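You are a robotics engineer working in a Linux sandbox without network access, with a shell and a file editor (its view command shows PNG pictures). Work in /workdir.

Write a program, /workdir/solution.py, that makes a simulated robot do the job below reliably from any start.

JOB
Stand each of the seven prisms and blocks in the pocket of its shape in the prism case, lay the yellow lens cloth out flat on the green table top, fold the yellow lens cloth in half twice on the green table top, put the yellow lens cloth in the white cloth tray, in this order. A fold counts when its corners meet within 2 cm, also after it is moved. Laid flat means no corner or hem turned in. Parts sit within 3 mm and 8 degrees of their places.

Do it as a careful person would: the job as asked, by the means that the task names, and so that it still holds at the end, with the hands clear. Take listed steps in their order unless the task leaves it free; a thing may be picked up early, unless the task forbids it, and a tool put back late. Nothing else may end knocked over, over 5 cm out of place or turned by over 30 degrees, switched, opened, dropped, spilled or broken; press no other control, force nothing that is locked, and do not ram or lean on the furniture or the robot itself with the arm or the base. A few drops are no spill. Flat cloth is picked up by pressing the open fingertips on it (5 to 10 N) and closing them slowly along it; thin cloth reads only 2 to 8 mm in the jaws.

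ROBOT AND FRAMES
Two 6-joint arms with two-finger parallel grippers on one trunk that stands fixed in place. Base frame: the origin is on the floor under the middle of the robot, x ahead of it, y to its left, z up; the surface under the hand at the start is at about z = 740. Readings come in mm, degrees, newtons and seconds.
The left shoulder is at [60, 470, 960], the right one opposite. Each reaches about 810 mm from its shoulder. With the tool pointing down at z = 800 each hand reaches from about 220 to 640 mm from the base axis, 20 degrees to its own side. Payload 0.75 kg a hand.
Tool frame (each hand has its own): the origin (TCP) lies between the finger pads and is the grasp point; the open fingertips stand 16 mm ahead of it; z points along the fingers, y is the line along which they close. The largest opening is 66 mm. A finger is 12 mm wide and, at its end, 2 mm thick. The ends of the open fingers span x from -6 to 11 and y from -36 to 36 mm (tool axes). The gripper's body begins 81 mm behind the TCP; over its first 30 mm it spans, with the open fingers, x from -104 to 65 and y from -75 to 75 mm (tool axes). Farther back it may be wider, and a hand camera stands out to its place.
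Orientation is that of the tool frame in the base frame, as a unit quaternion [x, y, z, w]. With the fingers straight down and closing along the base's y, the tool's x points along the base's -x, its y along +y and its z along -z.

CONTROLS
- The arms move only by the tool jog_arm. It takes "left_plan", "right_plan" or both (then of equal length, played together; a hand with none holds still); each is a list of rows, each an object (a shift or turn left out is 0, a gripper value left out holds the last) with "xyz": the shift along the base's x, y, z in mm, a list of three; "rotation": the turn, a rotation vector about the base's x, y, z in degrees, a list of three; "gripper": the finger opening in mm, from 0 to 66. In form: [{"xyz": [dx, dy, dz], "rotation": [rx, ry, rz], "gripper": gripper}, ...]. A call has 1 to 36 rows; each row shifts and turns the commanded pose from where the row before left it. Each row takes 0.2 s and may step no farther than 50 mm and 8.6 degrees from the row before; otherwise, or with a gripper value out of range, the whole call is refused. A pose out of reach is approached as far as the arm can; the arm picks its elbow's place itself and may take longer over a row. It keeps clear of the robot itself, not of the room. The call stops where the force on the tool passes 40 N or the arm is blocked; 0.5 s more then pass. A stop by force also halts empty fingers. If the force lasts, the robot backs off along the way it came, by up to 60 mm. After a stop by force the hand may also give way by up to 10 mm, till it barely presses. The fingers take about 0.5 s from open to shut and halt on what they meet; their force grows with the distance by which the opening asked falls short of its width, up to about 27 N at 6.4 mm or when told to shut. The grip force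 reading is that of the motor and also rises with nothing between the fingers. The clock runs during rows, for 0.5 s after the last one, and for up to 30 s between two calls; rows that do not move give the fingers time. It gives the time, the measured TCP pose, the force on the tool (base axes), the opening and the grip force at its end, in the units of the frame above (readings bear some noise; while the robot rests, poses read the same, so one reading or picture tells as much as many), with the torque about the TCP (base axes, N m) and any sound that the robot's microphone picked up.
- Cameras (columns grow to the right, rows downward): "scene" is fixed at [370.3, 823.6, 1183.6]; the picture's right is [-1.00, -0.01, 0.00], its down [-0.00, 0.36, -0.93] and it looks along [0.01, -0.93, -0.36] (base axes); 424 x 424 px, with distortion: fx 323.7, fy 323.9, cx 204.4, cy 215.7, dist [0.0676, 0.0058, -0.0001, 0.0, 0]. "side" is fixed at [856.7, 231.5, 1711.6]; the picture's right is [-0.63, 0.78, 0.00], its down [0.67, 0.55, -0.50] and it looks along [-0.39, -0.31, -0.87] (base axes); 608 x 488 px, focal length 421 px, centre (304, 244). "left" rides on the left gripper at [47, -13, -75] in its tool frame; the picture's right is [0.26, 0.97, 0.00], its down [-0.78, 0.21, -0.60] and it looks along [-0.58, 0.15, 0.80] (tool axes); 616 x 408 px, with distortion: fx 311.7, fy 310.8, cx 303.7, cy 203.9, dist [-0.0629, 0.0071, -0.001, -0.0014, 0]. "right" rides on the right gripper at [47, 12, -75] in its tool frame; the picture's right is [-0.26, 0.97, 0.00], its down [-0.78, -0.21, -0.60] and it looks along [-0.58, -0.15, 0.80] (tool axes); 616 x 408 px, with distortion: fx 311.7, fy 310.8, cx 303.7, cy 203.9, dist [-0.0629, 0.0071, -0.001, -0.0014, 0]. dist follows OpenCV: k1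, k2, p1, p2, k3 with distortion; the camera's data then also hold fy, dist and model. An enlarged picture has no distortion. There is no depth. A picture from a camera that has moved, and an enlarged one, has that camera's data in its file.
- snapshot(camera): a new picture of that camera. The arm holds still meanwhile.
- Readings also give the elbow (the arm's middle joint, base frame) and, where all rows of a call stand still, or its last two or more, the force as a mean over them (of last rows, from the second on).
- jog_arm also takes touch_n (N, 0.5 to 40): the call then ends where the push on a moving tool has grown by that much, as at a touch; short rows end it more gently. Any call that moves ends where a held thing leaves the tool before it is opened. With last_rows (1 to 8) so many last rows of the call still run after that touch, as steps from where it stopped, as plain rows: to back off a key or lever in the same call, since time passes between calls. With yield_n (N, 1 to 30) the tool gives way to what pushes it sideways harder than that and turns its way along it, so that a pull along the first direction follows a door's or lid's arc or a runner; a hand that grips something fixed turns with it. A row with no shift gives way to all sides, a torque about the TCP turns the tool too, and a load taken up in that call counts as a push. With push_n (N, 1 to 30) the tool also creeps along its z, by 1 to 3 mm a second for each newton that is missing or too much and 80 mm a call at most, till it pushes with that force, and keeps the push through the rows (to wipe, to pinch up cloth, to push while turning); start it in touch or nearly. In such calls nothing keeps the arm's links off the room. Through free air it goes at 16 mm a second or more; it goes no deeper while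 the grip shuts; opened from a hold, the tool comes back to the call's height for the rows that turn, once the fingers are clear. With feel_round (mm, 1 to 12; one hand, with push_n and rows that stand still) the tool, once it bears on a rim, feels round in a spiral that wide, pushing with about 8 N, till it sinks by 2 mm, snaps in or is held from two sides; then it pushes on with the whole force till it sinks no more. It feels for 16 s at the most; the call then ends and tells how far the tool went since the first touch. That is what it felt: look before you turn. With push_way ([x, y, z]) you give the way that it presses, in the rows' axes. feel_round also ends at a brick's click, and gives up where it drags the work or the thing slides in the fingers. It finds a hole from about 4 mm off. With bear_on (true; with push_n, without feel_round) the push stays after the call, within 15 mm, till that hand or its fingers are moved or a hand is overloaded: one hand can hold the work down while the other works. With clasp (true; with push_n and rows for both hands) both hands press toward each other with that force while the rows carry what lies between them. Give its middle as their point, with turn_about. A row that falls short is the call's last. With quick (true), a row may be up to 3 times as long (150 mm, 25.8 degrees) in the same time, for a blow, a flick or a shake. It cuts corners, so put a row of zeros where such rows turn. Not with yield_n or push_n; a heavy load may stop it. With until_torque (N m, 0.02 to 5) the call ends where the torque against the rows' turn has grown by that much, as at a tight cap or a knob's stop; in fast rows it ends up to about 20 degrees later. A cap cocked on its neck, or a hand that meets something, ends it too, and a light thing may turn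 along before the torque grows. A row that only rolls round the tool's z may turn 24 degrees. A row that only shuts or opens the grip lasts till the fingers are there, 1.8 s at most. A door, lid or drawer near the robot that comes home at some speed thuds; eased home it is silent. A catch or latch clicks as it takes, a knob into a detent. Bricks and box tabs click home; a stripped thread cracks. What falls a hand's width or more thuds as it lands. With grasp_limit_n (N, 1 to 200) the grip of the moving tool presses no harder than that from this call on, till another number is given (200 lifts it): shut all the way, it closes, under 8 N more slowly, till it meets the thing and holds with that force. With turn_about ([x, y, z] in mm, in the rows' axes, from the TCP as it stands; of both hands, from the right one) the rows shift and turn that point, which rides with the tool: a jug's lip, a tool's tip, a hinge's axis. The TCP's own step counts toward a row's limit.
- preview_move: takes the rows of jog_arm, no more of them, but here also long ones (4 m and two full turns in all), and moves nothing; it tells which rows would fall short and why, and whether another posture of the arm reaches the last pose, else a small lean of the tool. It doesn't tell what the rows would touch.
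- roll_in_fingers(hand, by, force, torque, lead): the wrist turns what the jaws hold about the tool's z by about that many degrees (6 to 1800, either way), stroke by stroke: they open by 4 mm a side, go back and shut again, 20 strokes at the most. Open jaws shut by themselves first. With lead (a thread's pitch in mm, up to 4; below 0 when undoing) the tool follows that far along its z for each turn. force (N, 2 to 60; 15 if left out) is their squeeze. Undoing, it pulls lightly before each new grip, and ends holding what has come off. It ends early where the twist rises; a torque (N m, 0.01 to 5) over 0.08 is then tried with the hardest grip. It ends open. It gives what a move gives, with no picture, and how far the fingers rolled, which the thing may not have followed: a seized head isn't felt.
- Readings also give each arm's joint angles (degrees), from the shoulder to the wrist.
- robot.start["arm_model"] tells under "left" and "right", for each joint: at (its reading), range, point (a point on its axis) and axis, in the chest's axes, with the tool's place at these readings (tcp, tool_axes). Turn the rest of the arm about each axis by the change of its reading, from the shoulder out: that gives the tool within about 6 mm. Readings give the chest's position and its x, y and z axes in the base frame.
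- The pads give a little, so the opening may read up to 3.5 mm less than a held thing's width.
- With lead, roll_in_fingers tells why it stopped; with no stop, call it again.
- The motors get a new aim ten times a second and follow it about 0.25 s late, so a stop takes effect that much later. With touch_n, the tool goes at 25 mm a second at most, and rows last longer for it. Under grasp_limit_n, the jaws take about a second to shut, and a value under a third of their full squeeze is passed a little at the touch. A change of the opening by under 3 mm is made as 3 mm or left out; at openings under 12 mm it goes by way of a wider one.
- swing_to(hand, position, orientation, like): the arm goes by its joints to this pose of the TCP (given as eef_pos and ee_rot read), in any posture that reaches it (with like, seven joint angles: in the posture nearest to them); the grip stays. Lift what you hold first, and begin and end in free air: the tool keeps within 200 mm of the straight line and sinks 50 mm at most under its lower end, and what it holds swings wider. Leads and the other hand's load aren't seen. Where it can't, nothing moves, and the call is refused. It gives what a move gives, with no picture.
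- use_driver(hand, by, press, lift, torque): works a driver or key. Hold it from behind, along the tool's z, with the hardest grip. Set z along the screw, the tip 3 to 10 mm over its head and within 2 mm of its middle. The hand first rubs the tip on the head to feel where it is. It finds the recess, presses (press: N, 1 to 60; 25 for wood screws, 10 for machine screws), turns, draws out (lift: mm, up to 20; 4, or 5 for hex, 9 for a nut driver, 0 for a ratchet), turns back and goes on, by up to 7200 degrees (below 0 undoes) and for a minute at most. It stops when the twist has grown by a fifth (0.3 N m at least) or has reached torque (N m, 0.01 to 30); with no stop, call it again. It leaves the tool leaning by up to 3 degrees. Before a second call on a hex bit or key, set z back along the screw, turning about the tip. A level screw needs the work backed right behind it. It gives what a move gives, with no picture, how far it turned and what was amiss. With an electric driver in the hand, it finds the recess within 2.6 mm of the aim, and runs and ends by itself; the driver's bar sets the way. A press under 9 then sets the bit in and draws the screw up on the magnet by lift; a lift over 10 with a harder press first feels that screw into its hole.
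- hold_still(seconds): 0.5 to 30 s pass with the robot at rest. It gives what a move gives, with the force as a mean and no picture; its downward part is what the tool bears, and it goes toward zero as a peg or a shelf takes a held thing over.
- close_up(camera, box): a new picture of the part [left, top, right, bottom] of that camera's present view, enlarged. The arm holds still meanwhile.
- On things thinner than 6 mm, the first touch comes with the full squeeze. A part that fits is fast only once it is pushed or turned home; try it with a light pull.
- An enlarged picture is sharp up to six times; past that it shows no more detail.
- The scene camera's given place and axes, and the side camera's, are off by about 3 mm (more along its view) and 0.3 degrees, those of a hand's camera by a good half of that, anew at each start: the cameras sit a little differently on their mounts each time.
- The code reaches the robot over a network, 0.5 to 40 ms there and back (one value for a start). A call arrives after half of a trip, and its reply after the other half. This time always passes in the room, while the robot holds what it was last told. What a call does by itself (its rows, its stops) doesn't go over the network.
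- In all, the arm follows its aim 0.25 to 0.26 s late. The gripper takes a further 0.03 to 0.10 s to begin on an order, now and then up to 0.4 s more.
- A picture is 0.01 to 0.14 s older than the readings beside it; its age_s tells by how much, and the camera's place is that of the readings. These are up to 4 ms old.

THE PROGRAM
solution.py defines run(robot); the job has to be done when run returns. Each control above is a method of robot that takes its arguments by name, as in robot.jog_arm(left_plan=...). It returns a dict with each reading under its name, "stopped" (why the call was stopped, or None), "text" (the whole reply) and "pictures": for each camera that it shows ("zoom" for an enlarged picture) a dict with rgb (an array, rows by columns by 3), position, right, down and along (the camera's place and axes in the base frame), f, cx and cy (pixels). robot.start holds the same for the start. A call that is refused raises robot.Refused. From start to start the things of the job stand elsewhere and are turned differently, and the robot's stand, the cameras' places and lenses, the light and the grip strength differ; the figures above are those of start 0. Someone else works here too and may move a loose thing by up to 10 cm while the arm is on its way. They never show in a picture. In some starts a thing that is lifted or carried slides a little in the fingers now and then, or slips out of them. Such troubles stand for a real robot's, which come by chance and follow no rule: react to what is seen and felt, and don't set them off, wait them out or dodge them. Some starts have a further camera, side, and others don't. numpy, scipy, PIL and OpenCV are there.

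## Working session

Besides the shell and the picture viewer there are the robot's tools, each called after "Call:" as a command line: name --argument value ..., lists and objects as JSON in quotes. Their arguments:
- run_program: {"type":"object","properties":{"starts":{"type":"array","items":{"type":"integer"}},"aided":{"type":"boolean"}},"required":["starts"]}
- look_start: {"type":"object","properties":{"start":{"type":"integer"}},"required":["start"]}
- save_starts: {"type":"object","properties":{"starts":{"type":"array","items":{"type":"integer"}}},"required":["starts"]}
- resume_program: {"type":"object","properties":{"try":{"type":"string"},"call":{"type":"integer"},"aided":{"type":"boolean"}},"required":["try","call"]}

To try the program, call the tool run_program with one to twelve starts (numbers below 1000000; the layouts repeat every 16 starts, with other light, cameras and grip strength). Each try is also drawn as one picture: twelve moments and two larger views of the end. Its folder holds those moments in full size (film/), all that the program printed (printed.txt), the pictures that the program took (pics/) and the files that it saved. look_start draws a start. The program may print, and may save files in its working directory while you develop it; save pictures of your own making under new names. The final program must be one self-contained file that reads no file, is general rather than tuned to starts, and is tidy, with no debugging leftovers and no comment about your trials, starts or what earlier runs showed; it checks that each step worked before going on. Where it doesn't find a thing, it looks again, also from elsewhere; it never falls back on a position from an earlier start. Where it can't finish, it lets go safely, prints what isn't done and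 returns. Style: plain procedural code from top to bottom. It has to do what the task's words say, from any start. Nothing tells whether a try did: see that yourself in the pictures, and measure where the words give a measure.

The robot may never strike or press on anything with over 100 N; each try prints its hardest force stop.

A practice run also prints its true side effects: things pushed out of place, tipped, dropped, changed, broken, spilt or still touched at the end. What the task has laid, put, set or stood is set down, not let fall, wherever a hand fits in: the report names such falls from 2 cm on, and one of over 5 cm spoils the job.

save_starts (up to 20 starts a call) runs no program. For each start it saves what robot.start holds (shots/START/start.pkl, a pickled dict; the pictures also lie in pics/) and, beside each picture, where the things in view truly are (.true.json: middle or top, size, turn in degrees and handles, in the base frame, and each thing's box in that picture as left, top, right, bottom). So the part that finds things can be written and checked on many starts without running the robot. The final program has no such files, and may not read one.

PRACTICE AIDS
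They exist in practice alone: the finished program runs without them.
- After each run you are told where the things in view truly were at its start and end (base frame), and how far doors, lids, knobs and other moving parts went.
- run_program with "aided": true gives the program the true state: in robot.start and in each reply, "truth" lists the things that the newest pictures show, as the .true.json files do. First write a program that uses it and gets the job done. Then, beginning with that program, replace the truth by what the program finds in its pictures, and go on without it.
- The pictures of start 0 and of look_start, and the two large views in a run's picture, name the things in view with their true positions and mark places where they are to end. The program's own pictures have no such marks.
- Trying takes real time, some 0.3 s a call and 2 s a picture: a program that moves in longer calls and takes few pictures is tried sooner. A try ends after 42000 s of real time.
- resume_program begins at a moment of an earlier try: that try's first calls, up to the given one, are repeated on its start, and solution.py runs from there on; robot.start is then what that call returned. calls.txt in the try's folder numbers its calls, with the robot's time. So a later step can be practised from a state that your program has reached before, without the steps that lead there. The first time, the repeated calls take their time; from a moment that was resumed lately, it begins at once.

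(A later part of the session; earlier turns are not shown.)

```bash
cd /workdir; cat src/70_cloth.py src/80_fold.py
```

```text
# ---------------------------------------------------------------- seeing the cloth and the tray

CLOTH_SIDE, TRAY_SIDE, TRAY_HEIGHT = 290.0, 210.0, 25.0
MAP_STEP = 2.0
MAP = grid_on((150, -800), (950, 600), MAP_STEP, TABLE_Z + 1.5)
SQUARE = np.array([[1.0, 1], [-1, 1], [-1, -1], [1, -1]]) / 2


def cloth_mask(view):
    r, g, b = np.moveaxis(cv2.GaussianBlur(view["rgb"], (0, 0), 0.6) + 4.0, -1, 0).clip(1.0)
    return (r * g > 3.0 * b * b) & (r > 0.9 * g) & (r < 1.55 * g) & (g > 35)


def largest_patch(mask):
    labels = ndimage.label(mask)[0]
    return ndimage.binary_fill_holes(labels == 1 + np.bincount(labels.ravel(), minlength=2)[1:].argmax())


def depth_in(region):
    """How far each cell of the map lies inside a region; below zero outside it."""
    inner, outer = (cv2.distanceTransform(part.astype(np.uint8), cv2.DIST_L2, 5) for part in (region, ~region))
    return (inner - outer - np.where(region, 0.5, -0.5)).clip(-500, 500) * MAP_STEP


def map_at(values, points):
    cells = (np.asarray(points, float)[..., :2] - MAP[0, 0, :2]) / MAP_STEP
    return ndimage.map_coordinates(values, [cells[..., 1], cells[..., 0]], order=1, mode="nearest")


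def region_of(polygon):
    cells = (np.asarray(polygon)[:, :2] - MAP[0, 0, :2]) / MAP_STEP * 16
    return cv2.fillPoly(np.zeros(MAP.shape[:2], np.uint8), [cells.round().astype(np.int32)], 1, shift=4) > 0


def outline_of(region):
    """Points round a region of the map, counter-clockwise and 2 mm apart."""
    contours = cv2.findContours(region.astype(np.uint8), cv2.RETR_EXTERNAL, cv2.CHAIN_APPROX_NONE)[0]
    line = max(contours, key=len)[::-1, 0] * MAP_STEP + MAP[0, 0, :2]
    line = ndimage.gaussian_filter1d(line, 0.8, axis=0, mode="wrap")
    line = np.r_[line, line[:1]]
    marks = np.r_[0.0, np.cumsum(np.linalg.norm(np.diff(line, axis=0), axis=1))]
    return np.array([np.interp(np.arange(0.0, marks[-1] - 1.0, 2.0), marks, axis) for axis in line.T]).T


def rectangle(place, length, width):
    """The corners of a level rectangle round a pose, counter-clockwise from its far left one."""
    return apply(place, np.c_[SQUARE * [length, width], np.zeros(4)])


def swing_all(goals, floor=TABLE_Z + 70.0, grip=66.0):
    """Take hands through free air to their joints, together."""
    tracks = {hand: swing_track(hand, q, floor, ()) for hand, q in goals.items()}
    follow(pace(tracks, 45.0), {hand: [grip] for hand in goals})
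    return all(gap(tool(hand), tool_at(hand, q))[0] < 15.0 or swing(hand, q, floor) for hand, q in goals.items())


def rest(hand):
    return posture_for(hand, (world[hand]["shoulder"] + [280.0, 0.0, 60.0], pointing(0.0, 15.0)))


def step_aside(hands):
    for hand in hands:
        if np.abs(world[hand]["q"] - rest(hand)).max() > 5.0:
            swing(hand, rest(hand))


def reach_to(hand, point):
    return np.linalg.norm(np.asarray(point)[..., :2] - world[hand]["shoulder"][:2], axis=-1)


def watch(spot):
    """Pictures of a spot of the table from high above, taken by the hands that are near enough."""
    target, goals = lifted(spot, TABLE_Z), {}
    near = sorted(HANDS, key=lambda hand: reach_to(hand, target))
    near = near if reach_to(near[1], target) <= 770.0 else near[:1]
    for hand in near:
        outward = heading(target - world[hand]["shoulder"])
        options = (viewpoint(hand, target, distance, sight_line(outward, tilt), (305, 95 + 50 * len(near)), outward)
                   for distance, tilt in ((510.0, 18.0), (460.0, 5.0), (435.0, -8.0), (380.0, -15.0)))
        goals[hand] = next((q for q in options if q is not None), None)
    near = [hand for hand in near if goals[hand] is not None]
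    if len(near) == 2 and apart({hand: {"q": q, "pose": tool_at(hand, q), "gape": 66.0} for hand, q in goals.items()}) < 30.0:
        near = near[:1]
    swing_all({hand: goals[hand] if hand in near else rest(hand) for hand in HANDS})
    return [look(hand) for hand in near]


def chart(views):
    """Maps of the cloth, of the bare table and of all that the views show."""
    yellow, seen = share_seen(views, [cloth_mask(view) for view in views], MAP)
    green = share_seen(views, [table_and_glass(view)[0] for view in views], MAP)[0]
    return largest_patch(yellow > np.maximum(0.3, 1.1 * green)), green > 0.3, seen > 0.5


def see_cloth():
    """The cloth's outline, from as many views as it takes to see all of it; None if it is nowhere on the table."""
    views, spot, outline = [], world["cloth"], None
    elsewhere = [(450, -50), (520, -380), (520, 250), (680, -250), (420, -600), (420, 550)]
    for _ in range(7):
        views += watch(spot)
        cloth, _, seen = chart(views)
        if cloth.sum() * MAP_STEP ** 2 < 5000.0:
            spot = elsewhere[0]
            elsewhere = elsewhere[1:] + [spot]
            continue
        outline, world["cloth"] = outline_of(cloth), MAP[cloth].mean(axis=0)
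        cut = outline[map_at(depth_in(seen), outline) < 3.0]
        if len(cut) < 3:
            break
        spot = cut[np.linalg.norm(cut - spot[:2], axis=1).argmax()]
    return outline


def area_of(outline):
    return cv2.contourArea(outline.astype(np.float32))


def four_corners(outline, out):
    """An outline's corners as a rectangle's, counter-clockwise from the far left one as seen along the heading `out`."""
    yaw = out + wrap(cv2.minAreaRect(outline.astype(np.float32))[2] - out, 90.0)
    return [{"at": outline[(outline @ bearing(yaw + angle)[:2]).argmax()], "inward": yaw + angle + 180.0, "angle": 90.0}
            for angle in (45.0, 135.0, 225.0, 315.0)]


def shape_of(outline, corners):
    """The lengths of the left, near, right and far side between four corners, and how far the outline strays from them."""
    points = np.array([corner["at"] for corner in corners])
    stray = max(abs(cv2.pointPolygonTest(points.astype(np.float32), point, True)) for point in outline.tolist())
    return np.linalg.norm(np.roll(points, -1, axis=0) - points, axis=1), stray


def quadrangle(outline, out):
    """Where straight lines along an outline's four sides meet, counter-clockwise from the far left as seen along `out`."""
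    ends, lines = np.array([corner["at"] for corner in four_corners(outline, out)]), []
    for first, last in zip(ends, np.roll(ends, -1, axis=0)):
        length, along = np.linalg.norm(last - first), unit(last - first)
        x, y = np.array([along, [-along[1], along[0]]]) @ (outline - (first + last) / 2).T
        own = (np.abs(x) < 0.5 * length - 14.0) & (np.abs(y) < 35.0)
        dx, dy, *point = cv2.fitLine((outline[own] if own.sum() > 5 else np.array([first, last])).astype(np.float32),
                                     cv2.DIST_HUBER, 1.5, 0.01, 0.01).ravel()
        lines.append([-dy, dx, dy * point[0] - dx * point[1]])
    meetings = np.cross(np.roll(lines, 1, axis=0), lines)
    return meetings[:, :2] / (meetings[:, 2:] + 1e-9)


def on_side(quad, side, share=0.5):
    """A spot on the left, near, right or far side (0 to 3) of a quadrangle, described like a corner."""
    first, last = quad[side], quad[(side + 1) % 4]
    return {"at": first + share * (last - first), "inward": heading(last - first) + 90.0, "angle": 180.0, "square": True}


def corner_of(outline, quad, k):
    """A corner of the cloth's quadrangle, with how far the cloth stops short of it and how blunt it is there."""
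    inward = heading(unit(quad[k - 1] - quad[k]) + unit(quad[(k + 1) % 4] - quad[k]))
    depth, across = ((outline - quad[k]) @ turn(2, inward)[:2, :2]).T
    return {"at": quad[k], "inward": inward, "short": depth.min(), "blunt": np.ptp(across[depth < depth.min() + 9.0]) - 18.0}


def frame_of(spot):
    return lifted(spot["at"], TABLE_Z), turn(2, spot["inward"])


def pose_of(quad):
    return lifted(quad.mean(axis=0), TABLE_Z), turn(2, heading(quad[0] + quad[3] - quad[1] - quad[2]))


def sides_of(quad):
    return np.linalg.norm(np.roll(quad, -1, axis=0) - quad, axis=1)


def find_tray(views):
    """The pose of the tray's floor, by matching a white square on the green; None if the views do not show it."""
    greens = [table_and_glass(view)[0] for view in views]
    whites = [(view["rgb"].min(axis=2) > 85) & ~green & ~cloth_mask(view) for view, green in zip(views, greens)]
    white, green = (share_seen(views, masks, MAP + (TRAY_HEIGHT - 4.0) * UP)[0] for masks in (whites, greens))
    evidence, half, best = np.float32(white * (MAP[..., 0] > 200.0) - green), 90, (0.0, None)
    for yaw in np.arange(-45.0, 45.0, 1.5):
        pattern = np.zeros((2 * half + 1, 2 * half + 1), np.float32)
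        for side, value in ((TRAY_SIDE + 40.0, -1.0), (TRAY_SIDE, 1.0), (TRAY_SIDE - 70.0, 0.3)):
            corners = (SQUARE @ turn(2, yaw)[:2, :2].T * side / MAP_STEP + half) * 16
            cv2.fillPoly(pattern, [corners.round().astype(np.int32)], value, shift=4)
        _, score, _, (x, y) = cv2.minMaxLoc(cv2.filter2D(evidence, -1, pattern / np.abs(pattern).sum()))
        if score > best[0]:
            best = (score, (lifted(MAP[y, x], TABLE_Z + 3.0), turn(2, yaw)))
    return best[1] if best[0] > 0.4 else None


def corners_along(outline):
    """The convex corners of an outline, each with its place, inward bisector and angle."""
    def angles(reach):
        ahead, behind = np.roll(outline, -reach, axis=0) - outline, np.roll(outline, reach, axis=0) - outline
        return np.degrees(np.arctan2(behind[:, 1], behind[:, 0]) - np.arctan2(ahead[:, 1], ahead[:, 0])) % 360, ahead

    wide, ahead = angles(14)
    fine = angles(6)[0]
    blunt = wide + fine
    peaks = np.flatnonzero((blunt == ndimage.minimum_filter1d(blunt, 21, mode="wrap")) & (wide < 150))
    return [{"at": outline[k], "inward": heading(ahead[k]) + wide[k] / 2, "angle": wide[k],
             "doubt": abs(wide[k] - 92.0) + 0.7 * abs(fine[k] - 98.0)} for k in peaks]


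def choose_place(room):
    """The pose at which the flat cloth has room on the table, within reach of both hands."""
    clear = depth_in(~region_of(rectangle(world["case"], *2 * CASE_HALF[:2])))
    middles = grid_on((390, -220), (425, 5), 5.0, TABLE_Z).reshape(-1, 1, 3)
    rim = middles + along_outline(SQUARE * 295.0, 20.0, 0.0)[0]
    nearest = map_at(clear, rim).min(axis=1)
    cost = 2.0 * (30.0 - map_at(room, rim[:, rim[0, :, 0] > 280.0]).min(axis=1)).clip(0)
    cost += 3.0 * (30.0 - nearest).clip(0) + 0.3 * (70.0 - nearest).clip(0) - 0.5 * middles[:, 0, 0]
    reach = reach_to("left", middles + [147.0, 147.0, 0.0])[:, 0]
    cost += 0.1 * reach + 0.4 * (reach - 670.0).clip(0) + 10.0 * (reach - 715.0).clip(0)
    return middles[cost.argmin(), 0], np.eye(3)


# ---------------------------------------------------------------- handling the cloth

TIP = np.array([0.0, 0.0, 16.0])
ACROSS = {"left": -1.0, "right": 1.0}
# A pinch has one fingertip on the cloth and ploughs a corner or hem up to it with the other. Its tries, in order:
# the opening, how far inside the cloth its middle lies, and how much lower the outer fingertip is, to stay on the table.
CLOTH_PINCHES = {"corner": [(32.0, 9.0, 1.0), (36.0, 14.0, 1.0), (32.0, 23.0, 0.0)],
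                 "hem": [(40.0, 13.0, 0.7), (44.0, 17.0, 1.1), (40.0, 27.0, 0.0)]}


def tip(hand):
    return apply(tool(hand), TIP)


def tip_pose(point, yaw, lean):
    """The pose that puts the lower part of the fingertips on a point."""
    R = pointing(yaw, lean)
    return point + UP * 6.0 * abs(R[2, 0]) + np.clip(lean / 6.0, -4.0, 4.0) * bearing(yaw) - R @ TIP, R


def effort(hand, pose):
    """Joints for a pose and how awkward they are; (None, inf) out of reach."""
    q = posture_for(hand, pose)
    if q is None:
        return None, np.inf
    beyond = np.array([q[1] - 60.0, 48.0 - q[2], abs(q[3]), 40.0 - q[4], abs(q[5]) - 100.0]).clip(0)
    return q, beyond @ [2.0, 1.5, 0.1, 1.0, 0.3]


def arm_points(hand, q):
    """Points on a hand's body and its forearm."""
    pose, (_, elbow, wrist) = tool_at(hand, q), chain(hand, q)
    forearm = [box_corners(point, [25.0] * 3) for point in np.linspace(wrist, elbow, 6)]
    return np.concatenate([apply(pose, BODY_CORNERS), apply(pose, BODY[:, 0]), [apply(pose, TIP)], *forearm])


def apart(ways):
    """How much room both hands leave each other in these stances."""
    for hand, way in ways.items():
        if "points" not in way:
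            way["points"] = arm_points(hand, way["q"])
    return min(clearance(ways[a]["pose"], ways[a]["gape"], ways[b]["points"]) for a, b in (HANDS, HANDS[::-1]))


def things():
    """Points on the tray's rim, on the case and on the prisms."""
    rim = along_outline(SQUARE * TRAY_SIDE, 6.0, 0.0)[0]
    return np.concatenate([apply(world["tray"], rim + z * UP) for z in (8.0, TRAY_HEIGHT - 3.0)] + [obstacles(None)])


def stances(hand, options, gape=0.0):
    """From (point, yaw, lean, cost), the ways in which a hand can have its fingertips there; the best first."""
    ways, points = [], things()
    for point, yaw, lean, cost in options:
        pose = tip_pose(point, yaw, lean)
        q, awkward = effort(hand, pose)
        if q is not None:
            room = clearance(pose, gape, points[np.abs(points - pose[0]).max(axis=1) < 170.0])
            cost += awkward + 0.25 * abs(lean - 15.0) + 3.0 * max(0.0, 14.0 - room)
            if room > 4.0:
                ways.append({"cost": cost, "point": point, "yaw": yaw, "lean": lean, "gape": gape, "pose": pose, "q": q})
    return sorted(ways, key=lambda way: way["cost"])


def joint_stances(options):
    """Choices from each hand's stances that keep the hands apart; the best first."""
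    choices = itertools.product(*(ways[:36] for ways in options.values()))
    for choice in sorted(choices, key=lambda ways: sum(way["cost"] for way in ways)):
        if len(choice) == 1 or apart(dict(zip(options, choice))) > 30.0:
            yield dict(zip(options, choice))


def closing_way(corner, yaw):
    """The heading from the outer finger to the inner one."""
    return corner["inward"] + wrap(yaw + 90.0 - corner["inward"], 180.0)


def pinch_point(corner, depth):
    return lifted(corner["at"], TABLE_Z) + depth * bearing(corner["inward"])


def hover_joints(hand, way):
    """Joints that hold a hand over its stance, so that its camera has the spot in plain view; None out of reach."""
    for back, rise in ((35.0, 70.0), (15.0, 55.0), (0.0, 40.0)):
        point = way["point"] + rise * UP - (back + 0.85 * rise * np.tan(np.radians(way["lean"]))) * bearing(way["yaw"])
        q = joints_for(hand, tip_pose(point, way["yaw"], way["lean"]), way["q"], 0.5)
        if q is not None:
            return q
    return None


def pinch_stances(hand, corner, penalty=lambda yaw: 0.0):
    """Stances for pinching a corner or a spot of a hem; `penalty` weighs the hand's heading."""
    kind, spread = ("hem", range(-20, 21, 10)) if corner.get("square") else ("corner", range(-45, 46, 15))
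    (gape, depth, drop), found = CLOTH_PINCHES[kind][0], []
    options = [(pinch_point(corner, depth), yaw, lean, 0.1 * abs(off) + penalty(yaw))
               for off, side, lean in itertools.product(spread, (-90, 90), (-30, -15, 0, 15, 30, 40, 47))
               for yaw in [wrap(corner["inward"] + off + side)]]
    for way in stances(hand, options, gape)[:45]:
        way.update(kind=kind, corner=corner, hover=hover_joints(hand, way))
        way["cost"] += effort(hand, pinch_pose(way, -6.0, drop))[1] - effort(hand, way["pose"])[1]
        found += [way] * bool(way["hover"] is not None and way["cost"] < np.inf)
    return sorted(found, key=lambda way: way["cost"])


def has_cloth(hand):
    return 0.8 < opening(hand) < 14.0


def sharpened(corner, view):
    """A corner as a close view shows it, but no farther off, as a raised one seems to be; None if it is not there."""
    cloth, green, seen = chart([view])
    outline, inward = outline_of(cloth) if cloth.any() else np.zeros((0, 2)), bearing(corner["inward"])[:2]
    outline = outline[(np.linalg.norm(outline - corner["at"], axis=1) < 28.0) & (map_at(depth_in(seen), outline) > 3.0)]
    if corner.get("square"):
        if map_at(green, [corner["at"] + 16.0 * inward])[0] or map_at(cloth, [corner["at"] - 20.0 * inward])[0]:
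            return None
        off = np.median((outline - corner["at"]) @ inward) if len(outline) >= 8 else 0.0
        return dict(corner, at=corner["at"] + np.clip(off, -5.0, 5.0) * (abs(off) < 13.0) * inward)
    if len(outline) < 8:
        return None
    away = np.linalg.norm(outline - corner["at"], axis=1)
    found = outline[(outline @ inward + 0.2 * away if corner["angle"] < 140.0 else away).argmin()]
    sight = unit(corner["at"] - view["pose"][0][:2])
    return dict(corner, at=found - max(0.0, (found - corner["at"]) @ sight - 3.0) * sight)


def inspect(chosen):
    """Take the hands over their stances, and give the corners as seen from there; None if one is not found."""
    swing_all({hand: way["hover"] for hand, way in chosen.items()}, TABLE_Z + 65.0)
    corners = {hand: sharpened(way["corner"], look(hand)) for hand, way in chosen.items()}
    return None if None in corners.values() else corners


def roll_for(way, drop, gape):
    """The turn that makes the outer fingertip lower than the inner one by `drop`."""
    return np.degrees(drop / np.maximum(gape, 14.0))[..., None] * bearing(closing_way(way["corner"], way["yaw"]) - 90.0)


def pinch_pose(way, height, drop):
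    """A stance's pose at a height, rolled so that the outer fingertip is the lower one."""
    position, R = tip_pose(way["point"] + height * UP, way["yaw"], way["lean"])
    rolled = to_matrix(roll_for(way, drop, way["gape"])) @ R
    return position + (R - rolled) @ TIP + way["gape"] / 2 * abs(rolled[2, 1]) * UP, rolled


def rub(rows, force, **options):
    """Play each hand's rows while it presses down."""
    plans = {hand + "_plan": [{}, {}] + own + [{}] for hand, own in rows.items()}
    take_readings(world["robot"].jog_arm(push_n=force, push_way=[0, 0, -1], **plans, **options))


def press_and_close(chosen):
    """Press the open fingertips on the cloth's corners and close them slowly."""
    def poses(height):
        return {hand: pinch_pose(way, height, way["drop"]) for hand, way in chosen.items()}

    high = {hand: shifted(pose, -0.5 * chosen[hand]["lean"] * bearing(chosen[hand]["yaw"])) for hand, pose in poses(42.0).items()}
    move({hand: [high[hand], pose] for hand, pose in poses(13.0).items()}, 15.0, {hand: way["gape"] for hand, way in chosen.items()})
    settle(poses(8.0), 1.5, 2)
    if max(gap(tool(hand), pose)[0] for hand, pose in poses(8.0).items()) > 15.0:
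        return
    move({hand: [pose] for hand, pose in poses(-2.0).items()}, 4.0)
    for hand, way in chosen.items():
        way["touch"] = lifted(tip(hand), TABLE_Z) + opening(hand) / 2 * bearing(closing_way(way["corner"], way["yaw"]))
    for _ in range(5):
        plans, rows = {}, int(max(opening(hand) for hand in chosen) / 4.0) + 1
        for hand, way in chosen.items():
            left = opening(hand) * (opening(hand) > 6.0)
            step = left / rows / 2 * bearing(closing_way(way["corner"], way["yaw"]))
            gapes = np.linspace(left, 0.0, rows + 1)
            plans[hand + "_plan"] = [{"gripper": left}] + [
                {"gripper": float(gape), "xyz": step.tolist(), "rotation": roll.tolist()}
                for gape, roll in zip(gapes[1:], np.diff(roll_for(way, way["drop"], gapes), axis=0))] + [{}, {}]
        reply = take_readings(world["robot"].jog_arm(push_n=7.0, push_way=[0, 0, -1], **plans))
        if not reply["stopped"] and all(opening(hand) < 6.0 or reply[hand + "_gripper_force"] > 12.0 for hand in chosen):
            break
    if any(opening(hand) > 3.5 and world["readings"][hand + "_gripper_force"] < 12.0 for hand in chosen):
        log("EARLY", opening("left"), opening("right"))
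        set_grips({hand: 0.0 for hand in chosen}, 3)


def release(hands, gape=24.0):
    """Open the fingers a little and lift them off the cloth."""
    set_grips({hand: gape for hand in hands}, 3)
    move({hand: [shifted(tool(hand), 25.0 * UP - 25.0 * tool(hand)[1][:, 2])] for hand in hands}, 10.0)


def pinch(chosen):
    """Pinch up the cloth at these stances, deeper where a hand misses. Tells whether all hands have got it."""
    empty = dict(chosen)
    for attempt in range(3):
        corners = inspect(empty)
        if corners is None:
            break
        for hand, way in empty.items():
            gape, depth, drop = CLOTH_PINCHES[way["kind"]][attempt]
            way.update(corner=corners[hand], point=pinch_point(corners[hand], depth), gape=gape, depth=depth, drop=drop)
            world[hand]["stance"] = way
        press_and_close(empty)
        empty = {hand: way for hand, way in empty.items() if not has_cloth(hand) or opening(hand) < 1.25}
        if not empty:
            return True
        release(empty)
    if len(empty) < len(chosen):
        release([hand for hand in chosen if hand not in empty])
    return False


def plan_way(ways, yaws, start):
    """Poses that lead the fingertips through points, near the headings wished for, with the hands leaning as their
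    reach needs. Gives them and the last stances, or None."""
    poses, last = {hand: [] for hand in ways}, start
    for k in range(len(next(iter(ways.values())))):
        choices = {}
        for hand, way in ways.items():
            yaw, lean, most = last[hand]["yaw"], last[hand]["lean"], min(47.0 + 0.4 * (way[k][2] - TABLE_Z), 85.0)
            choices[hand] = stances(hand, [
                (way[k], yaw + spin, min(lean + tilt, most), 0.15 * (abs(spin) + abs(tilt)) + 0.4 * abs(wrap(yaw + spin - yaws[hand][k])))
                for spin in (-80, -50, -30, -15, -5, 0, 5, 15, 30, 50, 80) for tilt in (-40, -25, -10, 0, 10, 25, 40)
                if -36.0 < lean + tilt <= most + 10.0])
        last = next(joint_stances(choices), None)
        if last is None:
            return None
        for hand, way in last.items():
            poses[hand].append(way["pose"])
    return poses, last


def lead(ways, yaws, speed=25.0):
    """Lead the fingertips through points. Tells whether they got through, still holding the cloth."""
    plan = plan_way(ways, yaws, {hand: world[hand]["stance"] for hand in ways})
    if plan is None or not all(has_cloth(hand) for hand in ways):
        return False
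    for hand in ways:
        world[hand]["stance"] = plan[1][hand]
    return move(plan[0], speed) and all(has_cloth(hand) for hand in ways)


def bar():
    """Middle, heading from right to left, and length of the line between the fingertips of both hands."""
    line = tip("left") - tip("right")
    return (tip("left") + tip("right")) / 2, heading(line), np.linalg.norm(line)


def lead_bar(steps, speed=25.0):
    """Lead the line between the fingertips through steps like those of bar(); the hands turn with it."""
    ways = {hand: [middle + side * length * bearing(angle) for middle, angle, length in steps]
            for hand, side in zip(HANDS, (0.5, -0.5))}
    return lead(ways, {hand: [angle + world[hand]["to bar"] for _, angle, _ in steps] for hand in HANDS}, speed)


def stretch(middle, angle, length, most):
    """Draw the hands apart till the cloth holds them back. Gives the length at which it is just taut."""
    while length < most and lead_bar([(middle, angle, length + 9.0)], 10.0):
        length += 9.0
        taut = bar()[2]
        if taut < length - 6.0:
            lead_bar([(middle, angle, 2 * taut - length - 6.0)], 10.0)
            return taut - 6.0
    return length


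def draping(end, out, hang, room=np.inf):
    """The fingertips' way down that trails a hanging cloth onto the table, to lie from `end` along `out`.

    It begins no farther from `end` than `room` times the hanging length.
    """
    steps = [(1.34, 1.2), (1.22, 1.03), (0.97, 0.88), (0.6, 0.55), (0.25, 0.2), (0.08, 0.04), (0.0, 0.0)]
    return [np.maximum(end + hang * min(x, room) * out + (hang * z + 7.0) * UP, [205.0, -np.inf, 0.0]) for x, z in steps]


def lay_down(end, out, across):
    """Lift the cloth by both hands, draw it taut and trail it onto the table. Tells whether it went well."""
    middle, angle, length = bar()
    for hand in HANDS:
        world[hand]["to bar"] = world[hand]["stance"]["yaw"] - angle
    top = draping(end, out, 280.0, 0.7)[0]
    rise = [(lifted(middle + t * (top - middle), TABLE_Z + z * (top[2] - TABLE_Z)), angle + t * wrap(across - angle),
             length - 6.0) for t, z in ((0.0, 0.15), (0.05, 0.4), (0.2, 0.7), (0.45, 0.9), (0.7, 1.0), (1.0, 1.0))]
    if not lead_bar(rise):
        return False
    length = stretch(top, across, length - 6.0, 340.0)
    return any(lead_bar([(point, across, length) for point in draping(end, out, 280.0, room)])
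               for room in (1.34, 1.24, 1.14, 1.04, 0.9, 0.7))


def trail(hand, way, yaw):
    """Lift the cloth by one hand till it hangs free, and trail it down this way. Tells whether it went well."""
    first = tip(hand)
    rise = [lifted(first + t * (way[0] - first), max(first[2], TABLE_Z + z * (way[0][2] - TABLE_Z)))
            for t, z in ((0.0, 0.13), (0.0, 0.4), (0.1, 0.65), (0.3, 0.9), (0.7, 1.0))]
    return lead({hand: rise + way}, {hand: [yaw] * len(rise + way)})


def trail_across(hand, place):
    """Trail the cloth along a free strip of the table that both hands reach. Gives its direction, or None."""
    blocked, lanes, shoulder = cKDTree(things()[things()[:, 0] > 200.0, :2]), [], world[hand]["shoulder"]
    for angle, x, y in itertools.product(range(0, 360, 15), (-30, 0, 30, 60), range(-90, 91, 30)):
        out = bearing(angle)
        lane = place[0] + [x, y, 0.0] + np.outer(np.linspace(-190.0, 190.0, 17), out)
        cost = (130.0 - blocked.query(lane[:, :2])[0].min()).clip(0) + 4.0 * (265.0 - lane[:, 0].min()).clip(0)
        reach = np.linalg.norm([(lane[0] - shoulder)[:2], (draping(lane[0], out, 360.0)[0] - shoulder)[:2]], axis=1)
        cost += 1.5 * (reach - [680.0, 720.0]).clip(0).sum() + 0.3 * abs(lane[8, 1]) + 0.3 * abs(abs(out[1]) * 100.0 - 70.0)
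        lanes.append((cost, lane[0], out))
    lanes.sort(key=lambda lane: lane[0])
    for (_, end, out), room in itertools.product(lanes[:12:4] + lanes[20:200:30], (1.34, 1.15, 0.95)):
        if has_cloth(hand) and trail(hand, draping(end, out, 360.0, room), heading(end - shoulder)):
            return out
    return None


def put_down(place):
    """Set down whatever the hands still hold, and let go of it."""
    holding = [hand for hand in HANDS if has_cloth(hand)]
    if holding and tip(holding[-1])[2] > TABLE_Z + 30.0:
        hand = max(holding, key=opening)
        other, holding = HANDS[hand == "left"], [hand]
        release([other], 66.0)
        swing(other, rest(other))
        if trail_across(hand, place) is None and has_cloth(hand):
            outward = heading(place[0] - world[hand]["shoulder"])
            low = stances(hand, [(place[0] + 20.0 * UP - back * bearing(outward), outward, lean, back)
                                 for lean in (0, 15, 30, 45) for back in (0.0, 60.0, 120.0)])
            if low:
                swing(hand, low[0]["q"], TABLE_Z + 200.0, 25.0)
    if holding:
        release(holding)


def push_tray(travel):
    """Slide the tray to the right or to the left, with the open right fingers at the middle of its side."""
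    middle, way = world["tray"][0], world["tray"][1][:, 1] * np.sign(travel[1])
    first, last = (lifted(point - TRAY_SIDE / 2 * way, TABLE_Z + 8.0) for point in (middle - 28.0 * way, middle + travel - 11.0 * way))
    points = (first + 60.0 * UP, first, first + 17.0 * way, last, last - 15.0 * way + 60.0 * UP)
    for lean, side in itertools.product((0, 15, -15, 30), (0, 180)):
        poses = [tip_pose(point, heading(way) + side, lean) for point in points]
        joints = [posture_for("right", pose) for pose in poses]
        if all(q is not None for q in joints) and np.ptp(joints, axis=0).max() < 75.0:
            return swing("right", joints[0], grip=60.0) and all(move({"right": [pose]}, 12.0) for pose in poses[1:])
    return False
```

```bash
cd /workdir; cat src/82_stroke.py src/85_spread.py
```

```text
# ---------------------------------------------------------------- stroking and sliding the cloth

def tilted(point, R):
    """The pose that puts the lower part of the shut fingertips on a point."""
    return point + UP * (6.0 * abs(R[2, 0]) + 3.0 * abs(R[2, 1])) - R @ TIP, R


def slide_off(hands, shifts):
    return move({hand: [shifted(tool(hand), shift) for shift in shifts] for hand in hands}, 10.0)


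def touch_down(hand, pose):
    return move({hand: [shifted(pose, 10.0 * UP)]}, 12.0) and move({hand: [shifted(pose, -1.0 * UP)]}, 4.0)


def bear_on(point, yaws, gape, travel=np.zeros(3), roll=np.zeros(3)):
    """Set the fingertips of the hand that suits best on the cloth, with reach left for a travel. Gives the hand or None."""
    point, best = lifted(point, TABLE_Z + 2.0), (np.inf, None, None)
    for hand in HANDS:
        for way in stances(hand, [(point, yaw, lean, 0.1 * abs(lean)) for yaw in yaws for lean in (-15, 0, 15, 30, 40)], 60.0):
            pose = tilted(point, to_matrix(roll) @ way["pose"][1])
            cost = way["cost"] + max(effort(hand, shifted(pose, shift))[1] for shift in (-4.0 * UP, travel, 45.0 * UP))
            cost += 0.03 * reach_to(hand, point) + 0.03 * np.abs(way["q"] - world[hand]["q"]).max()
            best = min(best, (cost, hand, pose), key=lambda option: option[0])
    _, hand, pose = best
    if hand is None:
        return None
    step_aside([HANDS[hand == "left"]])
    swing(hand, posture_for(hand, shifted(pose, 45.0 * UP)), TABLE_Z + 45.0, grip=gape)
    return hand if touch_down(hand, pose) else None


def iron(corner, depth=74.0, press=True):
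    """Stroke a corner that may be turned up: one fingertip holds the cloth while the other sweeps outward over it."""
    out, axis = -bearing(corner["inward"]), bearing(corner["inward"] + 90.0)
    hand = bear_on(pinch_point(corner, depth), (heading(axis), heading(-axis)), 14.0, 30.0 * out, 12.0 * axis)
    if hand:
        gapes = np.linspace(14.0, 64.0, 11)
        rolls = np.diff(np.interp(gapes, (14.0, 24.0, 44.0, 64.0), (12.0, 9.0, 6.5, 6.0)))
        rows = [{"xyz": (2.5 * out).tolist(), "rotation": (roll * axis).tolist(), "gripper": float(gape)}
                for gape, roll in zip(gapes[1:], rolls)]
        rows += [{}] + [{"rotation": (-2.0 * axis).tolist()}] * 3 * press
        rub({hand: rows}, 3.0, turn_about=(tool(hand)[1] @ TIP).tolist())
        probe("ironed", [hand])
        slide_off([hand], [40.0 * UP])


def rows_through(poses):
    return [{"xyz": (b[0] - a[0]).tolist(), "rotation": to_rotvec(b[1] @ a[1].T).tolist()} for a, b in zip(poses, poses[1:])]


def sliding_stances(hand, spot, frames):
    """Stances on a spot of the cloth from which a hand can go along while the cloth passes through these frames."""
    first, middle, last = frames[0], frames[len(frames) // 2], frames[-1]
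    outward = heading(first[1] @ middle[1].T @ (apply(middle, spot) - world[hand]["shoulder"]))
    ways = stances(hand, [(apply(first, spot) + 2.0 * UP, outward + off, lean, 0.1 * abs(off))
                          for off in (0, -20, 20) for lean in (0, 15, 30, 42)], 50.0)
    for way in ways:
        way["own"] = compose(inverse(first), way["pose"])
        way["cost"] += sum(effort(hand, shifted(compose(frame, way["own"]), z * UP))[1]
                           for frame, z in ((first, 45.0), (middle, -4.0), (last, -4.0)))
    return sorted((way for way in ways if way["cost"] < np.inf), key=lambda way: way["cost"])


def slide(first, last):
    """Slide the cloth under the fingertips of both hands from one pose to another. Tells whether they reach that far."""
    count = min(int(np.max(np.divide(gap(first, last), (8.0, 3.5)))) + 1, 33)
    frames = [blend(first, last, t) for t in np.linspace(0.0, 1.0, count + 1)]
    chosen = next(joint_stances({hand: sliding_stances(hand, [0.0, -100.0 * ACROSS[hand], 0.0], frames) for hand in HANDS}), None)
    if chosen is None:
        return False
    come_down(chosen)
    rub({hand: rows_through([compose(frame, way["own"]) for frame in frames]) for hand, way in chosen.items()}, 2.0)
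    world["cloth"] = last[0]
    slide_off(HANDS, [40.0 * UP])
    return True


def come_down(chosen):
    """Bring the hands over their stances and set them down gently."""
    def poses(height):
        return {hand: shifted(way["pose"], height * UP) for hand, way in chosen.items()}

    over = {hand: posture_for(hand, pose, 0.0) for hand, pose in poses(45.0).items()}
    swing_all({hand: q for hand, q in over.items() if q is not None}, TABLE_Z + 45.0, max(way["gape"] for way in chosen.values()))
    settle(poses(10.0), 1.5, 2)
    move({hand: [pose] for hand, pose in poses(0.0).items()}, 4.0)


# ---------------------------------------------------------------- spreading the cloth

def spot_on(outline, k, doubt):
    """A point of an outline, described like a corner."""
    ahead, behind = outline[(k + 12) % len(outline)] - outline[k], outline[k - 12] - outline[k]
    angle = (heading(behind) - heading(ahead)) % 360.0
    return {"at": outline[k], "inward": heading(ahead) + angle / 2, "angle": angle, "doubt": doubt}


def likely_corners(outline, last):
    """An outline's corners, with less doubt on those that the last lay makes likely to be the cloth's own."""
    corners, is_open = corners_along(outline), area_of(outline) > 0.72 * CLOTH_SIDE ** 2
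    known = [(spot, doubt) for spot, doubt in last["held"] if doubt < 12.0 or is_open]
    if last["out"] is not None:
        known.append((outline[(outline @ last["out"][:2]).argmax()], 0.0))
    for spot, doubt in known:
        near = [corner for corner in corners if np.linalg.norm(corner["at"] - spot[:2]) < 32.0]
        if not near:
            near = [spot_on(outline, np.linalg.norm(outline - spot[:2], axis=1).argmin(), 40.0)]
            corners += near
        corner = min(near, key=lambda corner: corner["doubt"])
        corner["doubt"] = corner["doubt"] + 20.0 if is_open and doubt else 1.0 + 0.2 * min(corner["doubt"], 40.0)
    for corner in corners:
        corner["doubt"] += 25.0 * sum(np.linalg.norm(corner["at"] - spot) < 40.0 for spot in last["missed"])
    return corners


def pairs_along(outline, corners, spent):
    """Pairs of spots on an outline that may be neighbouring corners of the cloth, with their doubt; the best first."""
    pairs = []
    for first in sorted(corners, key=lambda corner: corner["doubt"])[:4]:
        within = np.linalg.norm(outline - first["at"], axis=1) < 0.85 * CLOTH_SIDE
        for second in corners + [spot_on(outline, k, 50.0) for k in np.flatnonzero(within != np.roll(within, 1))]:
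            span = np.linalg.norm(first["at"] - second["at"])
            doubt = first["doubt"] + min(second["doubt"], 50.0) + 0.15 * max(0.0, 275.0 - span) + 1.5 * max(0.0, span - 298.0)
            if spent and all(min(np.linalg.norm(c["at"] - spot[:2]) for spot in spent) < 55.0 for c in (first, second)):
                doubt += 70.0
            if span > 150.0 and first["doubt"] < min(second["doubt"], 35.0):
                pairs.append((doubt, first, second))
    return sorted(pairs, key=lambda pair: pair[0])


def trailing(outline, left, right):
    """1 if the cloth lies beyond the line between two spots, as the robot sees it; -1 if it lies before it."""
    return 1.0 if (outline.mean(axis=0) - right["at"]) @ bearing(heading(left["at"] - right["at"]) - 90.0)[:2] > 0 else -1.0


def turned_stances(pair, out):
    """Stances for both hands on a pair of spots that suit them also when the cloth has been trailed along `out`."""
    line, across = pair[0]["at"] - pair[1]["at"], world["place"][1][:, 1]
    options = {}
    for hand, corner, side in zip(HANDS, pair, (0.5, -0.5)):
        end = world["place"][0] - CLOTH_SIDE / 2 * out + side * np.linalg.norm(line) * across
        outward = heading(end - world[hand]["shoulder"]) - heading(across) + heading(line)
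        options[hand] = pinch_stances(hand, corner, lambda yaw: 0.25 * max(0.0, abs(wrap(yaw - outward)) - 45.0))
    return next(joint_stances(options), None)


def opening_hold(outline, last):
    """The stances from which a crumpled cloth is likeliest to open, of both hands or else of one, or None; and the way
    in which both hands are to trail it."""
    corners, spent = likely_corners(outline, last), [spot for spot, _ in last["held"]]
    if len(spent) == 1 and last["out"] is not None:
        spent.append(outline[(outline @ last["out"][:2]).argmax()])
    best, (ahead, across, _) = (110.0, None, None), world["place"][1].T
    for doubt, *pair in pairs_along(outline, corners, spent)[:6]:
        for left, right in (pair, pair[::-1]):
            swivel, out = abs(wrap(heading(left["at"] - right["at"]) - heading(across))), trailing(outline, left, right) * ahead
            chosen = swivel < 125.0 and doubt < best[0] and turned_stances((left, right), out)
            if chosen:
                cost = doubt + 0.05 * swivel + 0.2 * sum(way["cost"] for way in chosen.values())
                best = min(best, (cost, chosen, out), key=lambda option: option[0])
    if best[1] is None:
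        for corner, hand in itertools.product(corners, HANDS):
            for way in pinch_stances(hand, corner)[:1]:
                best = min(best, (corner["doubt"] + 0.3 * way["cost"] - 1e3, {hand: way}, None), key=lambda option: option[0])
    return best[1:]


def turning_hold(corners, last):
    """Stances on the sharper of an open cloth's near and far corners, or None; and the way to trail it that turns it over."""
    best = (np.inf, None, None)
    for ends, sign in (((0, 3), 1.0), ((1, 2), -1.0)):
        pair = [dict(corner, at=pinch_point(corner, corner["short"])[:2], angle=90.0 + 3.0 * corner["blunt"], doubt=1.0)
                for corner in (corners[k] for k in ends)]
        out = sign * world["place"][1][:, 0]
        chosen = turned_stances(pair, out)
        if chosen:
            cost = sum(0.2 * way["cost"] + max(way["corner"]["blunt"], 10.0) for way in chosen.values()) - 3.0 * sign
            cost += 40.0 * sum(np.linalg.norm(corner["at"] - spot) < 40.0 for corner in pair for spot in last["missed"])
            best = min(best, (cost, chosen, out), key=lambda option: option[0])
    return best[1:]


def open_corners(outline):
    """The corners of a cloth that lies open, though maybe not flat, counter-clockwise from the far left; else None."""
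    quad = quadrangle(outline, heading(world["place"][1][:, 0]))
    if area_of(outline) < 0.87 * CLOTH_SIDE ** 2 or np.abs(sides_of(quad) - 283.0).max() > 32.0:
        return None
    corners = [corner_of(outline, quad, k) for k in range(4)]
    log("OPEN", [(round(c["short"]), round(c["blunt"])) for c in corners], sides_of(quad).round())
    return corners if all(-12.0 < corner["short"] < 36.0 for corner in corners) else None


def hang_and_lay(chosen, out, last):
    """Pinch the cloth at these stances, let it hang and trail it onto its place. Gives a record of that lay."""
    place = world["place"]
    step_aside(hand for hand in HANDS if hand not in chosen)
    if not pinch(chosen):
        return dict(last, missed=last["missed"] + [way["corner"]["at"] for way in chosen.values()], strokes=0)
    if len(chosen) == 1:
        out = trail_across(*chosen, place)
    elif not lay_down(place[0] - (CLOTH_SIDE / 2 - 15.0) * out + 10.0 * place[1][:, 0], out, heading(place[1][:, 1])):
        out = None
    held = [(tip(hand), way["corner"]["doubt"]) for hand, way in chosen.items()]
    put_down(place)
    world["cloth"] = place[0]
    return {"held": [] if out is None else held, "out": out, "missed": [], "strokes": 0}


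def spread_cloth():
    """Lay the cloth out flat. Gives its outline, or None.

    It is hung from spots ever nearer to two of its corners till it lies open. Then corners that are turned up are
    stroked out, and for those that are tucked under it is turned over.
    """
    last, turns = {"held": [], "out": None, "missed": [], "strokes": 0}, 0
    for _ in range(26):
        outline = see_cloth()
        if outline is None:
            return None
        world["last"] = last
        checkpoint("w%d" % _)
        corners, chosen = open_corners(outline), None
        if corners:
            blunt = [corner["blunt"] > 14.0 + 2.0 * turns for corner in corners]
            held = [any(np.linalg.norm(corner["at"] - spot[:2]) < 70.0 for spot, _ in last["held"]) for corner in corners]
            rough = [k for k in range(4) if blunt[k] or (held[k] and not last["strokes"])]
            if rough and last["strokes"] < 1 + (turns > 0):
                for k in rough:
                    iron(corners[k], max(72.0, 2.0 * corners[k]["short"] + 26.0), not blunt[k])
                last["strokes"] += 1
                continue
            if not any(blunt) and area_of(outline) > (0.945 - 0.012 * turns) * CLOTH_SIDE ** 2:
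                return outline
            (chosen, out), turns = turning_hold(corners, last), turns + 1
        if chosen is None:
            chosen, out = opening_hold(outline, last)
        log("CHOSE", turns, chosen and {h: (w["corner"]["at"].round().tolist(), round(w["corner"]["doubt"])) for h, w in chosen.items()})
        if chosen is None:
            return None
        last = hang_and_lay(chosen, out, last)
    return None
```

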